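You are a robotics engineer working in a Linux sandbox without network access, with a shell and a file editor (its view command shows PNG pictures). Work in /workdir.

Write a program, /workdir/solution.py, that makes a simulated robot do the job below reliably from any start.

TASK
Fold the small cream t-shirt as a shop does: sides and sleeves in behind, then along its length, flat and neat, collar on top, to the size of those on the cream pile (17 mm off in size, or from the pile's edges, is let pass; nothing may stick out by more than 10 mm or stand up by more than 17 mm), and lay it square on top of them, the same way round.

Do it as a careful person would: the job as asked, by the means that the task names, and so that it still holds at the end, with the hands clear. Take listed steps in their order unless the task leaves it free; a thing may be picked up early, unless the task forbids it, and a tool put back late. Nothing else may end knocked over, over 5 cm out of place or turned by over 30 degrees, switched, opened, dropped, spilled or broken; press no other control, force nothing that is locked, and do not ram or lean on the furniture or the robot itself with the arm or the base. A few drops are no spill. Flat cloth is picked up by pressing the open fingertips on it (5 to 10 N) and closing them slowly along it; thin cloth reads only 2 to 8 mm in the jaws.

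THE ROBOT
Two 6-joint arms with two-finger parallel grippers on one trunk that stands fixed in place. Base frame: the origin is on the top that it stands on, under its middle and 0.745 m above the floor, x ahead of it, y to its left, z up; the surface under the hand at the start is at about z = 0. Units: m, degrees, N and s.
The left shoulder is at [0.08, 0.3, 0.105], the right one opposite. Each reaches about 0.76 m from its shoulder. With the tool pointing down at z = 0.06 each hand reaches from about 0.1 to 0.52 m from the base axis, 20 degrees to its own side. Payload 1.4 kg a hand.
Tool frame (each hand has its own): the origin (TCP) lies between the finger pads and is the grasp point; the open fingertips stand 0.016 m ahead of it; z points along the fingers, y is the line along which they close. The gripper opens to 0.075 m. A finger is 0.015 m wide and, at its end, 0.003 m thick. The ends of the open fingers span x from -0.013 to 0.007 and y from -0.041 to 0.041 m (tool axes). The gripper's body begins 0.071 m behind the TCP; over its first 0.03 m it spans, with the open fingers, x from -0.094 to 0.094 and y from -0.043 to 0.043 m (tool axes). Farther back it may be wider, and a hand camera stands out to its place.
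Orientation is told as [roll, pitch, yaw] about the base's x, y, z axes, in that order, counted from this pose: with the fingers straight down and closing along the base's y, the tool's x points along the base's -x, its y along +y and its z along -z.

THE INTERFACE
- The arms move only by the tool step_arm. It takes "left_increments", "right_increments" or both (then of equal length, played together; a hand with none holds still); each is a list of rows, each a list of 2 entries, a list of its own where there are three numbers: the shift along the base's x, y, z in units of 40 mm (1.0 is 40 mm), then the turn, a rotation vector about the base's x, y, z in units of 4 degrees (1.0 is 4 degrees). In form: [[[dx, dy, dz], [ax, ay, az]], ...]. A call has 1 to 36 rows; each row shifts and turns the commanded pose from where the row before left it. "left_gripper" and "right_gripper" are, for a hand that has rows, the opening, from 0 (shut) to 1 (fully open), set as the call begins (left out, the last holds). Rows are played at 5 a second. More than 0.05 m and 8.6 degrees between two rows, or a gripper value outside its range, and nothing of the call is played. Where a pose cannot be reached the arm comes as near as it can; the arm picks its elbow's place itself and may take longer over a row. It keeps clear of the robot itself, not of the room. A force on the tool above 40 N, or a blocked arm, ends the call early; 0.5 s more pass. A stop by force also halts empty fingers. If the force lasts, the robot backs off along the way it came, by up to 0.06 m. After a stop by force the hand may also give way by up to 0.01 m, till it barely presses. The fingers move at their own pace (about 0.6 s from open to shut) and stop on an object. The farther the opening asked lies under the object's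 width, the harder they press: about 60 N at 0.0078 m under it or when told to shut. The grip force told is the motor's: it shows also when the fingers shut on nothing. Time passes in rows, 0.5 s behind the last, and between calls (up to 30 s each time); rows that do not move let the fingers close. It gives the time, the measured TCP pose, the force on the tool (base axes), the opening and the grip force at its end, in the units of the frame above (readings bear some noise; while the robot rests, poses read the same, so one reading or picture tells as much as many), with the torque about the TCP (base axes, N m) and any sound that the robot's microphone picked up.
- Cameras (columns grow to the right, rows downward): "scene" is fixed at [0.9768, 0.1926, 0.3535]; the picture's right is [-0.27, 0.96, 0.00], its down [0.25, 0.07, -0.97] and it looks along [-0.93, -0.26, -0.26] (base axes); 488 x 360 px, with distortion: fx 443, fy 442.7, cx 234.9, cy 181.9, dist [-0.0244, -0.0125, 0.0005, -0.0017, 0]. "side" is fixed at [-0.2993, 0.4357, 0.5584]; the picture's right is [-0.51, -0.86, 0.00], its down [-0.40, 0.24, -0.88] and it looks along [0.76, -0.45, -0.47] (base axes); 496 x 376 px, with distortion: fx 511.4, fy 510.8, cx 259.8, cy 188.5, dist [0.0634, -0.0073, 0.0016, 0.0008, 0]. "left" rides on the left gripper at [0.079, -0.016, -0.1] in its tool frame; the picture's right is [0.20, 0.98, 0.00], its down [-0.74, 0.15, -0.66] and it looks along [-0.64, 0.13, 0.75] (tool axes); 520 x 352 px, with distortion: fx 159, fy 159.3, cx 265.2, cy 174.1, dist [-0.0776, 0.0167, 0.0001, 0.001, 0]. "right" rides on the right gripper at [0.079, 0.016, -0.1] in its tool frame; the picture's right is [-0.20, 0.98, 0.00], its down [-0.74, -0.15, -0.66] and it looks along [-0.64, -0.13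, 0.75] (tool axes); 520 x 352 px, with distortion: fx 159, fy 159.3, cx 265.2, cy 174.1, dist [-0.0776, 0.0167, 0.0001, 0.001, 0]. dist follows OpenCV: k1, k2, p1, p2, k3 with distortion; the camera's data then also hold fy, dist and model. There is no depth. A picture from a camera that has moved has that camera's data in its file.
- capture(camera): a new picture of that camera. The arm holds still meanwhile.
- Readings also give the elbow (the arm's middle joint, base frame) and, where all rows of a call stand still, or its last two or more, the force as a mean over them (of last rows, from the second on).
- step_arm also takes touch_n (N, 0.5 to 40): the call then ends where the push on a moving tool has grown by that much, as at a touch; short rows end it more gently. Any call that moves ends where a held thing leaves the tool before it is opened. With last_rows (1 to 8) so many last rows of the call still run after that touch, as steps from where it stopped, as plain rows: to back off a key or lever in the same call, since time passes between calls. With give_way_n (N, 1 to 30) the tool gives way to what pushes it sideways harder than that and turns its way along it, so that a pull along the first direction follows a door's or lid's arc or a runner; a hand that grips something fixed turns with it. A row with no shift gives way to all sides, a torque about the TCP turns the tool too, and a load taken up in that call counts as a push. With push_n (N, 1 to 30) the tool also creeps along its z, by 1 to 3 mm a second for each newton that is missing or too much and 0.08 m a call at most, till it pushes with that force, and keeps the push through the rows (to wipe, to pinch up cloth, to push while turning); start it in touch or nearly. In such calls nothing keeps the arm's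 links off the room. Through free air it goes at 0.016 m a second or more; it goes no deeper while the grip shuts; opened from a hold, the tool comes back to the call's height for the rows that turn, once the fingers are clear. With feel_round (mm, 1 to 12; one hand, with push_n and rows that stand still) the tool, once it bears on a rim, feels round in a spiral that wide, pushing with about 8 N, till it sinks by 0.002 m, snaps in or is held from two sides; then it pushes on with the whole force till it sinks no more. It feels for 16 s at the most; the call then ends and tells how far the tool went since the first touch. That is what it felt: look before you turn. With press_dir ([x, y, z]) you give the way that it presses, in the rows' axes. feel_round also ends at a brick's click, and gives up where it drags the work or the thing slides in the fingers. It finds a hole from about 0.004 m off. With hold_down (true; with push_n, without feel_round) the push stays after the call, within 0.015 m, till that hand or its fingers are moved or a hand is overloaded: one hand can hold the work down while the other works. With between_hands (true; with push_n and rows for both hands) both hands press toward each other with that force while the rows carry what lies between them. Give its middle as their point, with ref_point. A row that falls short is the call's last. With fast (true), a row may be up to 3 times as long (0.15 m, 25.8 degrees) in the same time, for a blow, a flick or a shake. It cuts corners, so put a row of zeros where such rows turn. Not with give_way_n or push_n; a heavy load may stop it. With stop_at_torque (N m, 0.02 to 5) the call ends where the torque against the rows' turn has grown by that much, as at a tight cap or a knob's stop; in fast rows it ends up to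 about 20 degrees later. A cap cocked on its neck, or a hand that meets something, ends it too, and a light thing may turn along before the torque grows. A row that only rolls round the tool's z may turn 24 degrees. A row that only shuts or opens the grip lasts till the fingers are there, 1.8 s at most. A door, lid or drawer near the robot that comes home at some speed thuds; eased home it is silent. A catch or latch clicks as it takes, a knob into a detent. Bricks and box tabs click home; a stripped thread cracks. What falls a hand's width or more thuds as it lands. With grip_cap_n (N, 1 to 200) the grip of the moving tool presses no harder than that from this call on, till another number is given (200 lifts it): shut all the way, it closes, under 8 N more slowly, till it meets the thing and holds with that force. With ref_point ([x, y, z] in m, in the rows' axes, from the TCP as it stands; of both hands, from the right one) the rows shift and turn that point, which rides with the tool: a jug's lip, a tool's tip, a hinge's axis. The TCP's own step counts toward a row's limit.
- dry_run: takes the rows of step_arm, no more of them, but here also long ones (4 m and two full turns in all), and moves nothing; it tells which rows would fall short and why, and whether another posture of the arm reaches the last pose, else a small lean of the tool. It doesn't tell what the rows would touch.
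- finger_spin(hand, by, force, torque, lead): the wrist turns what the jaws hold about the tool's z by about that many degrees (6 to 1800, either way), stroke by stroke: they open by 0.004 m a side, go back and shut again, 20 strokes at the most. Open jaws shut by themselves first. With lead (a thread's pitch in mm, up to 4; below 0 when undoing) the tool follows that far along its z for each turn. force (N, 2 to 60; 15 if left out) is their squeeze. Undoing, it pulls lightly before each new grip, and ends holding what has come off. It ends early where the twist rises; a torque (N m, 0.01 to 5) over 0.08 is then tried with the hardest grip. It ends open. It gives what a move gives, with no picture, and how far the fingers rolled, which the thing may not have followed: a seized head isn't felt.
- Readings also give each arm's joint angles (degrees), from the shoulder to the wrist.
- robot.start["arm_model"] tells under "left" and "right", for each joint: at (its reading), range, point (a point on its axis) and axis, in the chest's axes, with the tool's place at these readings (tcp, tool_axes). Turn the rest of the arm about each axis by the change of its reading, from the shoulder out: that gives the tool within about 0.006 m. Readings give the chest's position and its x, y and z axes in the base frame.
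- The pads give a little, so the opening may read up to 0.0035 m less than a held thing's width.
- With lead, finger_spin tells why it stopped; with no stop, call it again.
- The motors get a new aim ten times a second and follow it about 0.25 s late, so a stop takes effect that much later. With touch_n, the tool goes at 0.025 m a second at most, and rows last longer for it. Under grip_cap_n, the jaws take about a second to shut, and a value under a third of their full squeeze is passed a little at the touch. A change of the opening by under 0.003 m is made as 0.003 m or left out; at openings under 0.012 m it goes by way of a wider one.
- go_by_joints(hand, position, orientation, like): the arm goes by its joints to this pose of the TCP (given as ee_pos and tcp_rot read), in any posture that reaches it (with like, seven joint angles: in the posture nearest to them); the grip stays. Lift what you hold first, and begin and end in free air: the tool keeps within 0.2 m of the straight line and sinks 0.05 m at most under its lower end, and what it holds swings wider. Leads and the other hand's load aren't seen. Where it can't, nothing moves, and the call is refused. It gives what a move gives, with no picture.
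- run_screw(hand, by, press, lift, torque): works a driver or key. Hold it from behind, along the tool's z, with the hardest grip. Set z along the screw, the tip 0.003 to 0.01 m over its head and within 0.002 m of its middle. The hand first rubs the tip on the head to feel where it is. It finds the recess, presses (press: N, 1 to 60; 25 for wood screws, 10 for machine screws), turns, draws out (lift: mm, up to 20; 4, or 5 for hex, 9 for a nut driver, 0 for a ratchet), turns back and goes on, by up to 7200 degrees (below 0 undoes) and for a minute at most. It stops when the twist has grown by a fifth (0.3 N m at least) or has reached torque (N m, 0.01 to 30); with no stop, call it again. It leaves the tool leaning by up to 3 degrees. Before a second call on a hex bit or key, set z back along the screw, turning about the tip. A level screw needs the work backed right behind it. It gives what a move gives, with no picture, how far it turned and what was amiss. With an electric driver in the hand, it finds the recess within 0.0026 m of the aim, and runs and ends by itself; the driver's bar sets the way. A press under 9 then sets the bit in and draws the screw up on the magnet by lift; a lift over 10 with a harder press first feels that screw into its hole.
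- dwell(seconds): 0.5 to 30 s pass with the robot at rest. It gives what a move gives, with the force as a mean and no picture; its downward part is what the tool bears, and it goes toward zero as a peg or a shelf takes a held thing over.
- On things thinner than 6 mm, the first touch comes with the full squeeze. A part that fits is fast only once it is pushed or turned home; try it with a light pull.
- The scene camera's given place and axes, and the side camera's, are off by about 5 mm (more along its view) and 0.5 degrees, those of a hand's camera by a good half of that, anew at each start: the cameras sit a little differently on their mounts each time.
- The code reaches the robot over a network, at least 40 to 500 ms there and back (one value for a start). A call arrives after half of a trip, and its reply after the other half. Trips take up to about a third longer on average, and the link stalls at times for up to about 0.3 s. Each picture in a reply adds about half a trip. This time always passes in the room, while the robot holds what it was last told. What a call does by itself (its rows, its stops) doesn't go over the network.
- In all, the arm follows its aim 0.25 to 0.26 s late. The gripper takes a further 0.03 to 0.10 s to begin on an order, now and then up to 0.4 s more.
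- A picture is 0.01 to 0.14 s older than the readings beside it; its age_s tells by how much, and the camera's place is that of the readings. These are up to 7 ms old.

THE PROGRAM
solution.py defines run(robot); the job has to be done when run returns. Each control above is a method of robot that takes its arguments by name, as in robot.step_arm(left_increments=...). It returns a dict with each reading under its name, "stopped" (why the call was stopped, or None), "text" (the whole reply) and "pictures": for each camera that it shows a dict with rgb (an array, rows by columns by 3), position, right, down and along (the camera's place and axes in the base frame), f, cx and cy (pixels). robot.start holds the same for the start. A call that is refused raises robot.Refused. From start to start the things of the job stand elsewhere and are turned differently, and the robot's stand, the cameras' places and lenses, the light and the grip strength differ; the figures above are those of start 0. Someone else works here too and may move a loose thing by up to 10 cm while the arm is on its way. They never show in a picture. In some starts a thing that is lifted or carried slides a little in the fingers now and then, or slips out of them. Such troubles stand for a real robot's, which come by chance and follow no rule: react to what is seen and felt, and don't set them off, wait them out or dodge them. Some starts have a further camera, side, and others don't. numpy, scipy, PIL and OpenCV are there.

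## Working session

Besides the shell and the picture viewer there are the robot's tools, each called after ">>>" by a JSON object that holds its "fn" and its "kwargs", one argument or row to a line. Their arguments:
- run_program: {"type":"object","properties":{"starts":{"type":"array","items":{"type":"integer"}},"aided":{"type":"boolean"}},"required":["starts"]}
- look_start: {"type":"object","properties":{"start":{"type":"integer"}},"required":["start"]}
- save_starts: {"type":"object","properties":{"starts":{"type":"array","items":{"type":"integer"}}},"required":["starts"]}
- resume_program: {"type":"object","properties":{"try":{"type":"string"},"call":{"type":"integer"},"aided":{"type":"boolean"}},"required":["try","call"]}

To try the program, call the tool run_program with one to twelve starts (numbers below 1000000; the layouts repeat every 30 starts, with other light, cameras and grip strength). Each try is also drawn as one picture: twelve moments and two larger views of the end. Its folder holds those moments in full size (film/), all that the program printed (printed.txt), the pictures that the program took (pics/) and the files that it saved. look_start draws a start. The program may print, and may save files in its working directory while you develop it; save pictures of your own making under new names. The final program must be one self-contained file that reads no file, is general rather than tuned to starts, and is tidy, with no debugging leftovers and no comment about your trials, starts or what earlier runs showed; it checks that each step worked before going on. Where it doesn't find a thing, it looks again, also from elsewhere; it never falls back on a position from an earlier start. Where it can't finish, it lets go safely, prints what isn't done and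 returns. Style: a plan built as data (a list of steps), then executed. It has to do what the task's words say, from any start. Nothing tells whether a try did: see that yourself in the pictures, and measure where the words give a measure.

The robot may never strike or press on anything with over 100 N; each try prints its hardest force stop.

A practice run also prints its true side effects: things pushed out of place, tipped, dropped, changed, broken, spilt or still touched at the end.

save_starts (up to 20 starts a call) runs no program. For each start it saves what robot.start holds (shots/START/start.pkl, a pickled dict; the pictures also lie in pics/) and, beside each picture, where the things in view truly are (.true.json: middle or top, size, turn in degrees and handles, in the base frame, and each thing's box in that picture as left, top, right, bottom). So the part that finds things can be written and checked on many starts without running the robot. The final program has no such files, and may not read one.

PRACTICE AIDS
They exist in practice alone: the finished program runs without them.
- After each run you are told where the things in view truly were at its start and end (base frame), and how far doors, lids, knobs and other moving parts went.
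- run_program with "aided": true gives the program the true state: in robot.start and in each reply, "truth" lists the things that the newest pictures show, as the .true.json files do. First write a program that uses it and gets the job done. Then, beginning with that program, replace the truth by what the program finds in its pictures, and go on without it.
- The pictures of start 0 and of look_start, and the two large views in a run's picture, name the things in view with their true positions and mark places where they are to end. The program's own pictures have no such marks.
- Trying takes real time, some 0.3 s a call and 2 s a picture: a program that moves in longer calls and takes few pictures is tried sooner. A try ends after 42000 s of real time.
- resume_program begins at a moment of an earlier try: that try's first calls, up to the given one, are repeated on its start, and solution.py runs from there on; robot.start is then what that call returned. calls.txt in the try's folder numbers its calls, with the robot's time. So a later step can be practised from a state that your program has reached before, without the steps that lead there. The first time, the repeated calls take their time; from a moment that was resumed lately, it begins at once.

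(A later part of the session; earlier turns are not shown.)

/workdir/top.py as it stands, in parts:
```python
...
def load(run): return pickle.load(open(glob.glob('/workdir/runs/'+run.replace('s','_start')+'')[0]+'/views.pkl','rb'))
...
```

```bash
cd /workdir && export OMP_NUM_THREADS=1 OPENBLAS_NUM_THREADS=1; cat > sides.py <<'E'
# the side folds: true places of the sleeve tips, hem corners and outline corners across the shirt, after each fold
import pickle,sys,glob,numpy as np
for d in sys.argv[1:]:
    D=pickle.load(open(d+'/views.pkl','rb')); F=[]
    for n,tag,t in D['truth']:
        X=[x for x in t if 'neck' in x]
        if tag=='fold' and X and not (F and F[-1][0]==n-1): F.append((n,X[0]))
    x=F[1][1]; C=np.array(x['corners']); N=np.array(x['neck']); o=np.argsort(np.linalg.norm(C-N,axis=1))
    al=(C[o[2:]].mean(0)-N)*[1,1,0]; al/=np.linalg.norm(al); ac=np.cross([0,0,1],al); g=lambda p:np.round((np.array(p)-N)@ac*1e3).astype(int)
    s=d[5:].replace('_start','s')
    for n,x in F[:2]:
        C=np.array(x['corners']); o=np.argsort((C-N)@al)
        s+=' | neck %d collar %s hem %s own %s'%(g(x['neck']),np.sort(g(C[o[:2]])),np.sort(g(C[o[2:]])),g(x['own_corners']))
    print(s)
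E
python sides.py runs/014_* runs/013_start{1,12,9,61,69,99}; grep -v miss runs/014_start1/log.txt | sed -n '/== 1/,/== 3/p' | cut -c1-200 | grep -v '^t.*gap .4[0-9]' | cut -c1-175
```

```text
014s1 | neck -17 collar [-105  237] hem [-87 154] own [-40 154 237  33] | neck 0 collar [-100   88] hem [-91  91] own [-44  24 -60  45]
014s12 | neck -25 collar [-116  230] hem [-87 156] own [-18 156 230  23] | neck 0 collar [-108   85] hem [-85  85] own [-16  14 -35  34]
014s18 | neck -19 collar [-106  230] hem [-97 142] own [-26 142 230  26] | neck 0 collar [-104   89] hem [-86  86] own [-19  27 -52  41]
014s6 | neck -16 collar [-111  236] hem [-92 145] own [-26 145 236  36] | neck 0 collar [-90  76] hem [-80  80] own [-13  12 -67  61]
013s1 | neck -18 collar [-112  236] hem [-89 149] own [-17 149 236  34] | neck 0 collar [-87  78] hem [-81  81] own [ -3  14 -34  64]
013s12 | neck -29 collar [-135  228] hem [-83 153] own [ -8 153 228  11] | neck 0 collar [-109   95] hem [-79  79] own [ -3   3 -23  22]
013s9 | neck -18 collar [-122  234] hem [-90 151] own [-22 151 234  10] | neck 0 collar [-109   95] hem [-84  84] own [-17  13 -45  19]
013s61 | neck -23 collar [-121  232] hem [-87 146] own [-18 146 232  29] | neck 0 collar [-106   88] hem [-81  81] own [-15   6 -51  32]
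013s69 | neck -27 collar [-125  228] hem [-85 153] own [-16 153 228   3] | neck 0 collar [-97  80] hem [-84  84] own [-17   8 -44  30]
013s99 | neck -12 collar [-116  240] hem [-84 147] own [-15 147 240   4] | neck 0 collar [-96  90] hem [-83  83] own [-14  13 -49  21]
== 1 fold the side next to the pile in behind call 9
   fit7 l [90.4] tip own [-83.5 401.8] z53.6 marks 0 shirt [ 630.  -213.8  172.2]  pile [371.2 241.1 163.5  -2.5]
   fit8 r [98.] tip own [-83.   39.9] z37.5 marks 0 shirt [ 630.2 -211.3  172.3]  pile [370.  242.7 163.7  -2.5]
   fit9 l [97.4] tip own [-80.5 405.8] z27.4 marks 0 shirt [ 630.1 -210.9  172.3]  pile [369.8 243.  163.7  -2.6]
   fit10 r [96.1] tip own [-88.3  34.8] z44.0 marks 0 shirt [ 629.6 -210.4  172.3]  pile [369.3 243.4 163.7  -2.6]
   fit11 l [95.9] tip own [-77.4 407.5] z9.0 marks 0 shirt [ 629.8 -209.6  172.4]  pile [369.  244.  163.8  -2.4]
   fit12 r [93.3] tip own [-90.8  40.3] z11.8 marks 0 shirt [ 629.6 -209.6  172.4]  pile [369.  244.1 163.8  -2.4]
   fit13 l [96.] tip own [-80.3 405.7] z9.9 marks 0 shirt [ 629.6 -209.1  172.4]  pile [368.7 244.5 163.8  -2.3]
   fit14 r [93.3] tip own [-88.9  40.5] z10.9 marks 0 shirt [ 629.6 -209.1  172.4]  pile [368.8 244.6 163.8  -2.3]
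   fit15 l [97.3] tip own [-79.2 406.7] z5.5 marks 0 shirt [ 629.6 -208.5  172.4]  pile [368.3 245.1 163.8  -2.1]
   fit16 r [95.3] tip own [-91.6  34.9] z4.7 marks 0 shirt [ 629.5 -208.4  172.4]  pile [368.2 245.2 163.8  -2.1]
t41 w102 n6 push=7.0 open=0.0 tips [240.5 -80.3   5.8] [ 610.5 -112.2    4.4] gap [3.  3.4] Fz 7.8 7.7 
t43 w127 n3 tips [240.3 -78.6   7.7] [ 609.7 -112.3    5.9] gap [3.  3.4] Fz -0.2 1.8 
t46 w171 n13 tips [ 221.4 -188.   126.6] [ 572.9 -286.   164.8] gap [3.  3.4] Fz -1.2 -1.8 
t51 w236 n20 tips [256.6  65.3  11.9] [620.5  23.3  25.9] gap [3.  3.2] Fz 0.4 0.6 
t53 w257 n3 open=0.028 tips [251.7  68.6  12.6] [626.9  26.5  31.1] gap [28.  28.2] Fz 0.0 -0.4 
t56 w274 n7 tips [256.9  82.3  90.6] [597.7  29.8  80. ] gap [28.  28.2] Fz -0.8 -1.7 
t61 w278 n13 open=0.075 tips [461.6 132.7 140.3] [ 407.3 -174.4  145.1] gap [74.6 74.6] Fz -2.1 0.8 
   fit17 l [95.2] tip own [-160.9  211.9] z139.2 marks 0 shirt [651.9 -53.2 173.2] [ -0.3 -10.5  28.5   3.    0.    0.    0.   92.1  82.4  -2.2] pile [368.1 245.3 163.7  -2.3]
   fit18 r [100.] tip own [157.7 230.1] z144.4 marks 0 shirt [655.8 -52.6 171.3] [ -0.9 -22.1 -15.8   3.    0.    0.    0.   93.1  69.9  -1.5] pile [366.9 244.6 163.8  -2.1]
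== 2 fold the other side in behind call 35
   fit21 l [98.3] tip own [ 75.3 400.1] z47.6 marks 0 shirt [659.9 -55.1 171.3] [ -0.7  -7.5 -53.5   3.    0.    0.    0.   97.4  85.1   0.4] pile [372.3 242.7 163.4  -1.9]
   fit22 r [96.] tip own [88.7 38.1] z60.4 marks 0 shirt [659.9 -56.2 171.1] [ -1.2  -9.6 -46.6   3.    0.    0.    0.  100.6  85.3  -0.3] pile [372.3 243.4 163.4  -1.9]
   fit23 l [96.2] tip own [ 77.5 403.3] z24.5 marks 0 shirt [660.3 -56.7 171. ] [ -0.8  -7.3 -51.8   3.    0.    0.    0.  100.8  86.9  -0.1] pile [373.4 242.8 163.4  -2.1]
   fit24 r [85.7] tip own [87.1 35.3] z30.4 marks 0 shirt [660.2 -57.1 171. ] [ -1.5  -8.4 -50.5   3.    0.    0.    0.  102.3  87.1  -0.5] pile [373.3 243.  163.4  -2.1]
   fit25 l [96.1] tip own [ 79.8 406.2] z12.2 marks 0 shirt [660.4 -57.3 171. ] [ -1.2  -7.3 -52.8   3.    0.    0.    0.  102.4  87.8  -0.6] pile [373.9 242.6 163.4  -2.2]
   fit26 r [85.] tip own [86. 38.] z11.1 marks 0 shirt [660.3 -57.5 170.9] [ -1.8  -8.3 -53.8   3.    0.    0.    0.  103.2  87.9  -0.8] pile [373.9 242.7 163.4  -2.2]
   fit27 l [92.] tip own [ 81.1 405. ] z-0.8 marks 0 shirt [660.4 -57.6 170.9] [ -1.6  -7.9 -53.9   3.    0.    0.    0.  103.2  88.1  -0.8] pile [374.5 242.3 163.4  -2.3]
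   fit28 r [83.3] tip own [84.  33.4] z5.1 marks 0 shirt [660.3 -57.8 170.9] [ -2.   -8.7 -54.5   3.    0.    0.    0.  103.9  88.2  -1. ] pile [374.5 242.4 163.4  -2.3]
t88 w401 n6 push=7.0 open=0.0 tips [248.5 -77.1  -0.4] [ 619.3 -133.7    5. ] gap [4.9 3.4] Fz 8.1 6.6 
t90 w422 n3 tips [246.  -71.3   5.5] [ 611.1 -136.1    9.6] gap [2.8 3.2] Fz -0.9 -0.9 
t93 w456 n12 tips [271.4  44.3 128.6] [636.2  34.1 155.5] gap [2.8 3.2] Fz -1.4 -1.5 
t97 w490 n13 tips [245.9 -75.   19.1] [ 613.1 -139.7   20.4] gap [2.8 3.2] Fz -1.8 0.9 
t98 w504 n3 open=0.028 tips [246.2 -73.3  19.5] [ 613.8 -137.6   20.4] gap [27.8 28.2] Fz 0.2 1.5 
t101 w518 n7 tips [235.6 -84.   92. ] [ 595.6 -155.5   97.4] gap [27.8 28.2] Fz -1.2 -0.9 
t107 w522 n13 open=0.075 tips [480.6 107.5 141.7] [ 417.3 -196.6  147.1] gap [74.6 74.8] Fz 1.9 -0.2 
   fit29 l [92.6] tip own [-142.9  205.8] z146.1 marks 0 shirt [658.  -70.9 170.2] [ -4.8  -4.2 -25.5   6.   84.6  80.9   0.  101.4  92.   -8.5] pile [374.2 240.7 163.4  -2.5]
   fit30 r [98.4] tip own [161.9 216.7] z146.8 marks 0 shirt [657.6 -73.7 170.2] [ -6.3   3.3 -26.6   6.   89.7  87.6  -1.9 102.7  93.8  -8.2] pile [373.9 241.5 163.4  -2.5]
== 3 look at the pile again call 58
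```

```bash
cd /workdir && export OMP_NUM_THREADS=1 OPENBLAS_NUM_THREADS=1; grep '^   fit\|^==' runs/022_start6/log.txt | sed 's/shirt \[\([^]]*\)\] \[\([^]]*\)\]/S \1 | \2/' | awk '{$1=$1};1' | cut -c1-190 | sed -n '12,60p'
```

```text
fit17 l [94.6] tip own [-153.3 131.4] z141.1 marks 1 S 589.7 -61.2 171.3 | -4.4 2.3 -30.5 8.4 84.8 92. -0.4 103.6 71.8 -5.1 pile [245.2 228.4 189.8 -2. ]
fit18 r [100.] tip own [155.4 137.3] z139.7 marks 1 S 589.7 -62.1 170.5 | -6.5 -0. -37.3 8.6 83.9 91.2 -1.3 104.1 72.2 -5.2 pile [245. 228.7 189.9 -2.1]
== 4 fold the shirt in half along its length call 95
fit21 l [68.8] tip own [-63.7 204.1] z50.6 marks 0 S 588.8 -63.2 170.6 | -7.2 0.2 -46.5 8.8 84. 90.5 -1.7 102.1 72.5 -4.7 pile [245.4 228.6 189.8 -2.4]
fit22 r [80.6] tip own [ 61.8 196.3] z52.5 marks 0 S 587.7 -62.2 170.6 | -7.4 -0.6 -46.2 8.5 83.7 90.8 -1.5 102.1 72.2 -4.4 pile [245.7 228.5 189.8 -2.4]
fit23 l [73.8] tip own [-56.6 207.2] z34.5 marks 0 S 587.9 -62.4 170.6 | -7.3 -0.4 -53.4 8.7 84. 90.5 -1.9 101. 72.5 -4.2 pile [245.9 228.3 189.8 -2.4]
fit24 r [79.7] tip own [ 59.1 202.6] z32.0 marks 0 S 587.5 -62. 170.7 | -7.3 -1. -53.5 8.6 83.7 90.6 -1.6 101. 72.2 -4. pile [246. 228.2 189.8 -2.4]
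fit25 l [83.] tip own [-55.6 205.9] z23.8 marks 0 S 587.6 -62. 170.8 | -7.1 0.1 -55.6 8.7 84. 90.2 -1.7 100.2 72.6 -3.8 pile [246.1 228.1 189.7 -2.4]
fit26 r [78.2] tip own [ 57.5 201.7] z21.0 marks 0 S 587.3 -61.7 170.8 | -6.8 -0.2 -57. 8.5 84.1 90.2 -1.5 99.9 72.4 -3.5 pile [246.2 228.1 189.7 -2.4]
fit27 l [84.4] tip own [-53.2 203.1] z10.6 marks 0 S 587.3 -61.6 170.9 | -6.6 1. -57. 8.6 84.3 90. -1.5 99.3 72.5 -3.3 pile [246.2 228. 189.7 -2.4]
fit28 r [71.1] tip own [ 52.3 199.5] z11.5 marks 0 S 587.2 -61.4 170.9 | -6.6 0.7 -57.7 8.5 84.6 90.1 -1.6 99.3 72.5 -3.3 pile [246.3 227.9 189.7 -2.4]
fit33 l [100.] tip own [-155. 91.3] z123.4 marks 0 S 333.9 -18.1 172.6 | -6.6 0.2 -58.4 8.5 84.5 90.3 -1.7 99.5 72.4 -3.4 pile [247.6 225.9 189.6 -2.4]
fit34 r [48.5] tip own [76.1 10.2] z144.0 marks 0 S 333.9 -18.1 172.6 | -6.6 0.2 -58.4 8.5 84.5 90.3 -1.7 99.5 72.4 -3.4 pile [247.6 225.9 189.6 -2.4]
== 5 look at the pile again call 123
fit37 l [97.4] tip own [-266.9 245.9] z194.7 marks 0 S 332.5 -17.9 172.6 | -7.1 -0.3 -59.2 8.6 84.5 90.3 -1.7 99.3 72.3 -3.3 pile [247.5 225.9 189.6 -2.2]
fit38 r [97.1] tip own [-129.9 197.1] z201.3 marks 0 S 332.7 -18.4 172.7 | -7.2 -0.3 -58.8 8.5 84.5 90.3 -1.7 99.4 72.2 -3.3 pile [247.8 224.8 189.6 -2.6]
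fit39 l [100.] tip own [-287.6 195.8] z159.2 marks 0 S 332.6 -18.3 172.7 | -7.3 -0.5 -59. 8.5 84.5 90.4 -1.7 99.3 72.2 -3.3 pile [247.9 224.8 189.6 -2.6]
fit40 r [94.7] tip own [-144.1 152.1] z177.1 marks 0 S 332.6 -18.4 172.7 | -7.4 -0.5 -59.1 8.5 84.5 90.4 -1.7 99.4 72.1 -3.3 pile [247.9 224.6 189.6 -2.8]
== 6 take the shirt up by its shoulders call 129
fit41 l [59.] tip own [-81.2 43.3] z61.1 marks 0 S 329.1 -19.4 172. | -7.6 1.9 -55.7 8.5 84.5 90.1 -1.5 99.4 72.5 -3.6 pile [248.4 224.7 189.7 -2.9]
fit42 r [60.] tip own [60.4 44.3] z49.7 marks 0 S 329.3 -21.2 172. | -7.2 3. -51.3 8.3 84.8 90. -1.3 100.4 72.3 -3.9 pile [248.3 224.7 189.7 -2.9]
fit43 l [62.2] tip own [-82. 48.] z32.2 marks 0 S 328.8 -21.1 171.9 | -7.1 3.6 -49.9 8.2 84.8 90. -1.3 100.6 72.4 -4.1 pile [248.3 224.7 189.7 -2.9]
fit44 r [61.] tip own [66. 42.5] z33.9 marks 0 S 328.6 -21.8 171.7 | -7. 3.7 -49.5 8.2 85.1 90. -1.4 100.8 72.4 -4.2 pile [248.2 224.7 189.7 -2.9]
fit45 l [61.3] tip own [-80.3 47.1] z15.2 marks 0 S 328.4 -21.7 171.7 | -7. 3.8 -49. 8.2 85.1 90. -1.4 100.8 72.4 -4.2 pile [248.2 224.7 189.7 -2.9]
fit46 r [63.9] tip own [66.4 44.7] z18.6 marks 0 S 328.4 -22. 171.6 | -7. 3.1 -49.8 8.2 84.9 90. -1.4 100.9 72.3 -4.2 pile [248.1 224.7 189.8 -2.9]
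fit47 l [64.3] tip own [-79.1 47.2] z4.5 marks 0 S 328.4 -22. 171.6 | -7. 3.6 -49.5 8.2 85. 90. -1.4 100.9 72.4 -4.3 pile [248.2 224.7 189.7 -2.9]
fit48 r [61.3] tip own [65.6 45.2] z9.7 marks 0 S 328.5 -22. 171.6 | -7.2 2.5 -50.4 8.2 84.7 90.1 -1.4 101. 72.2 -4.2 pile [248.1 224.7 189.8 -2.9]
== 7 lay the shirt on the pile call 145
== 8 check the result call 159
```

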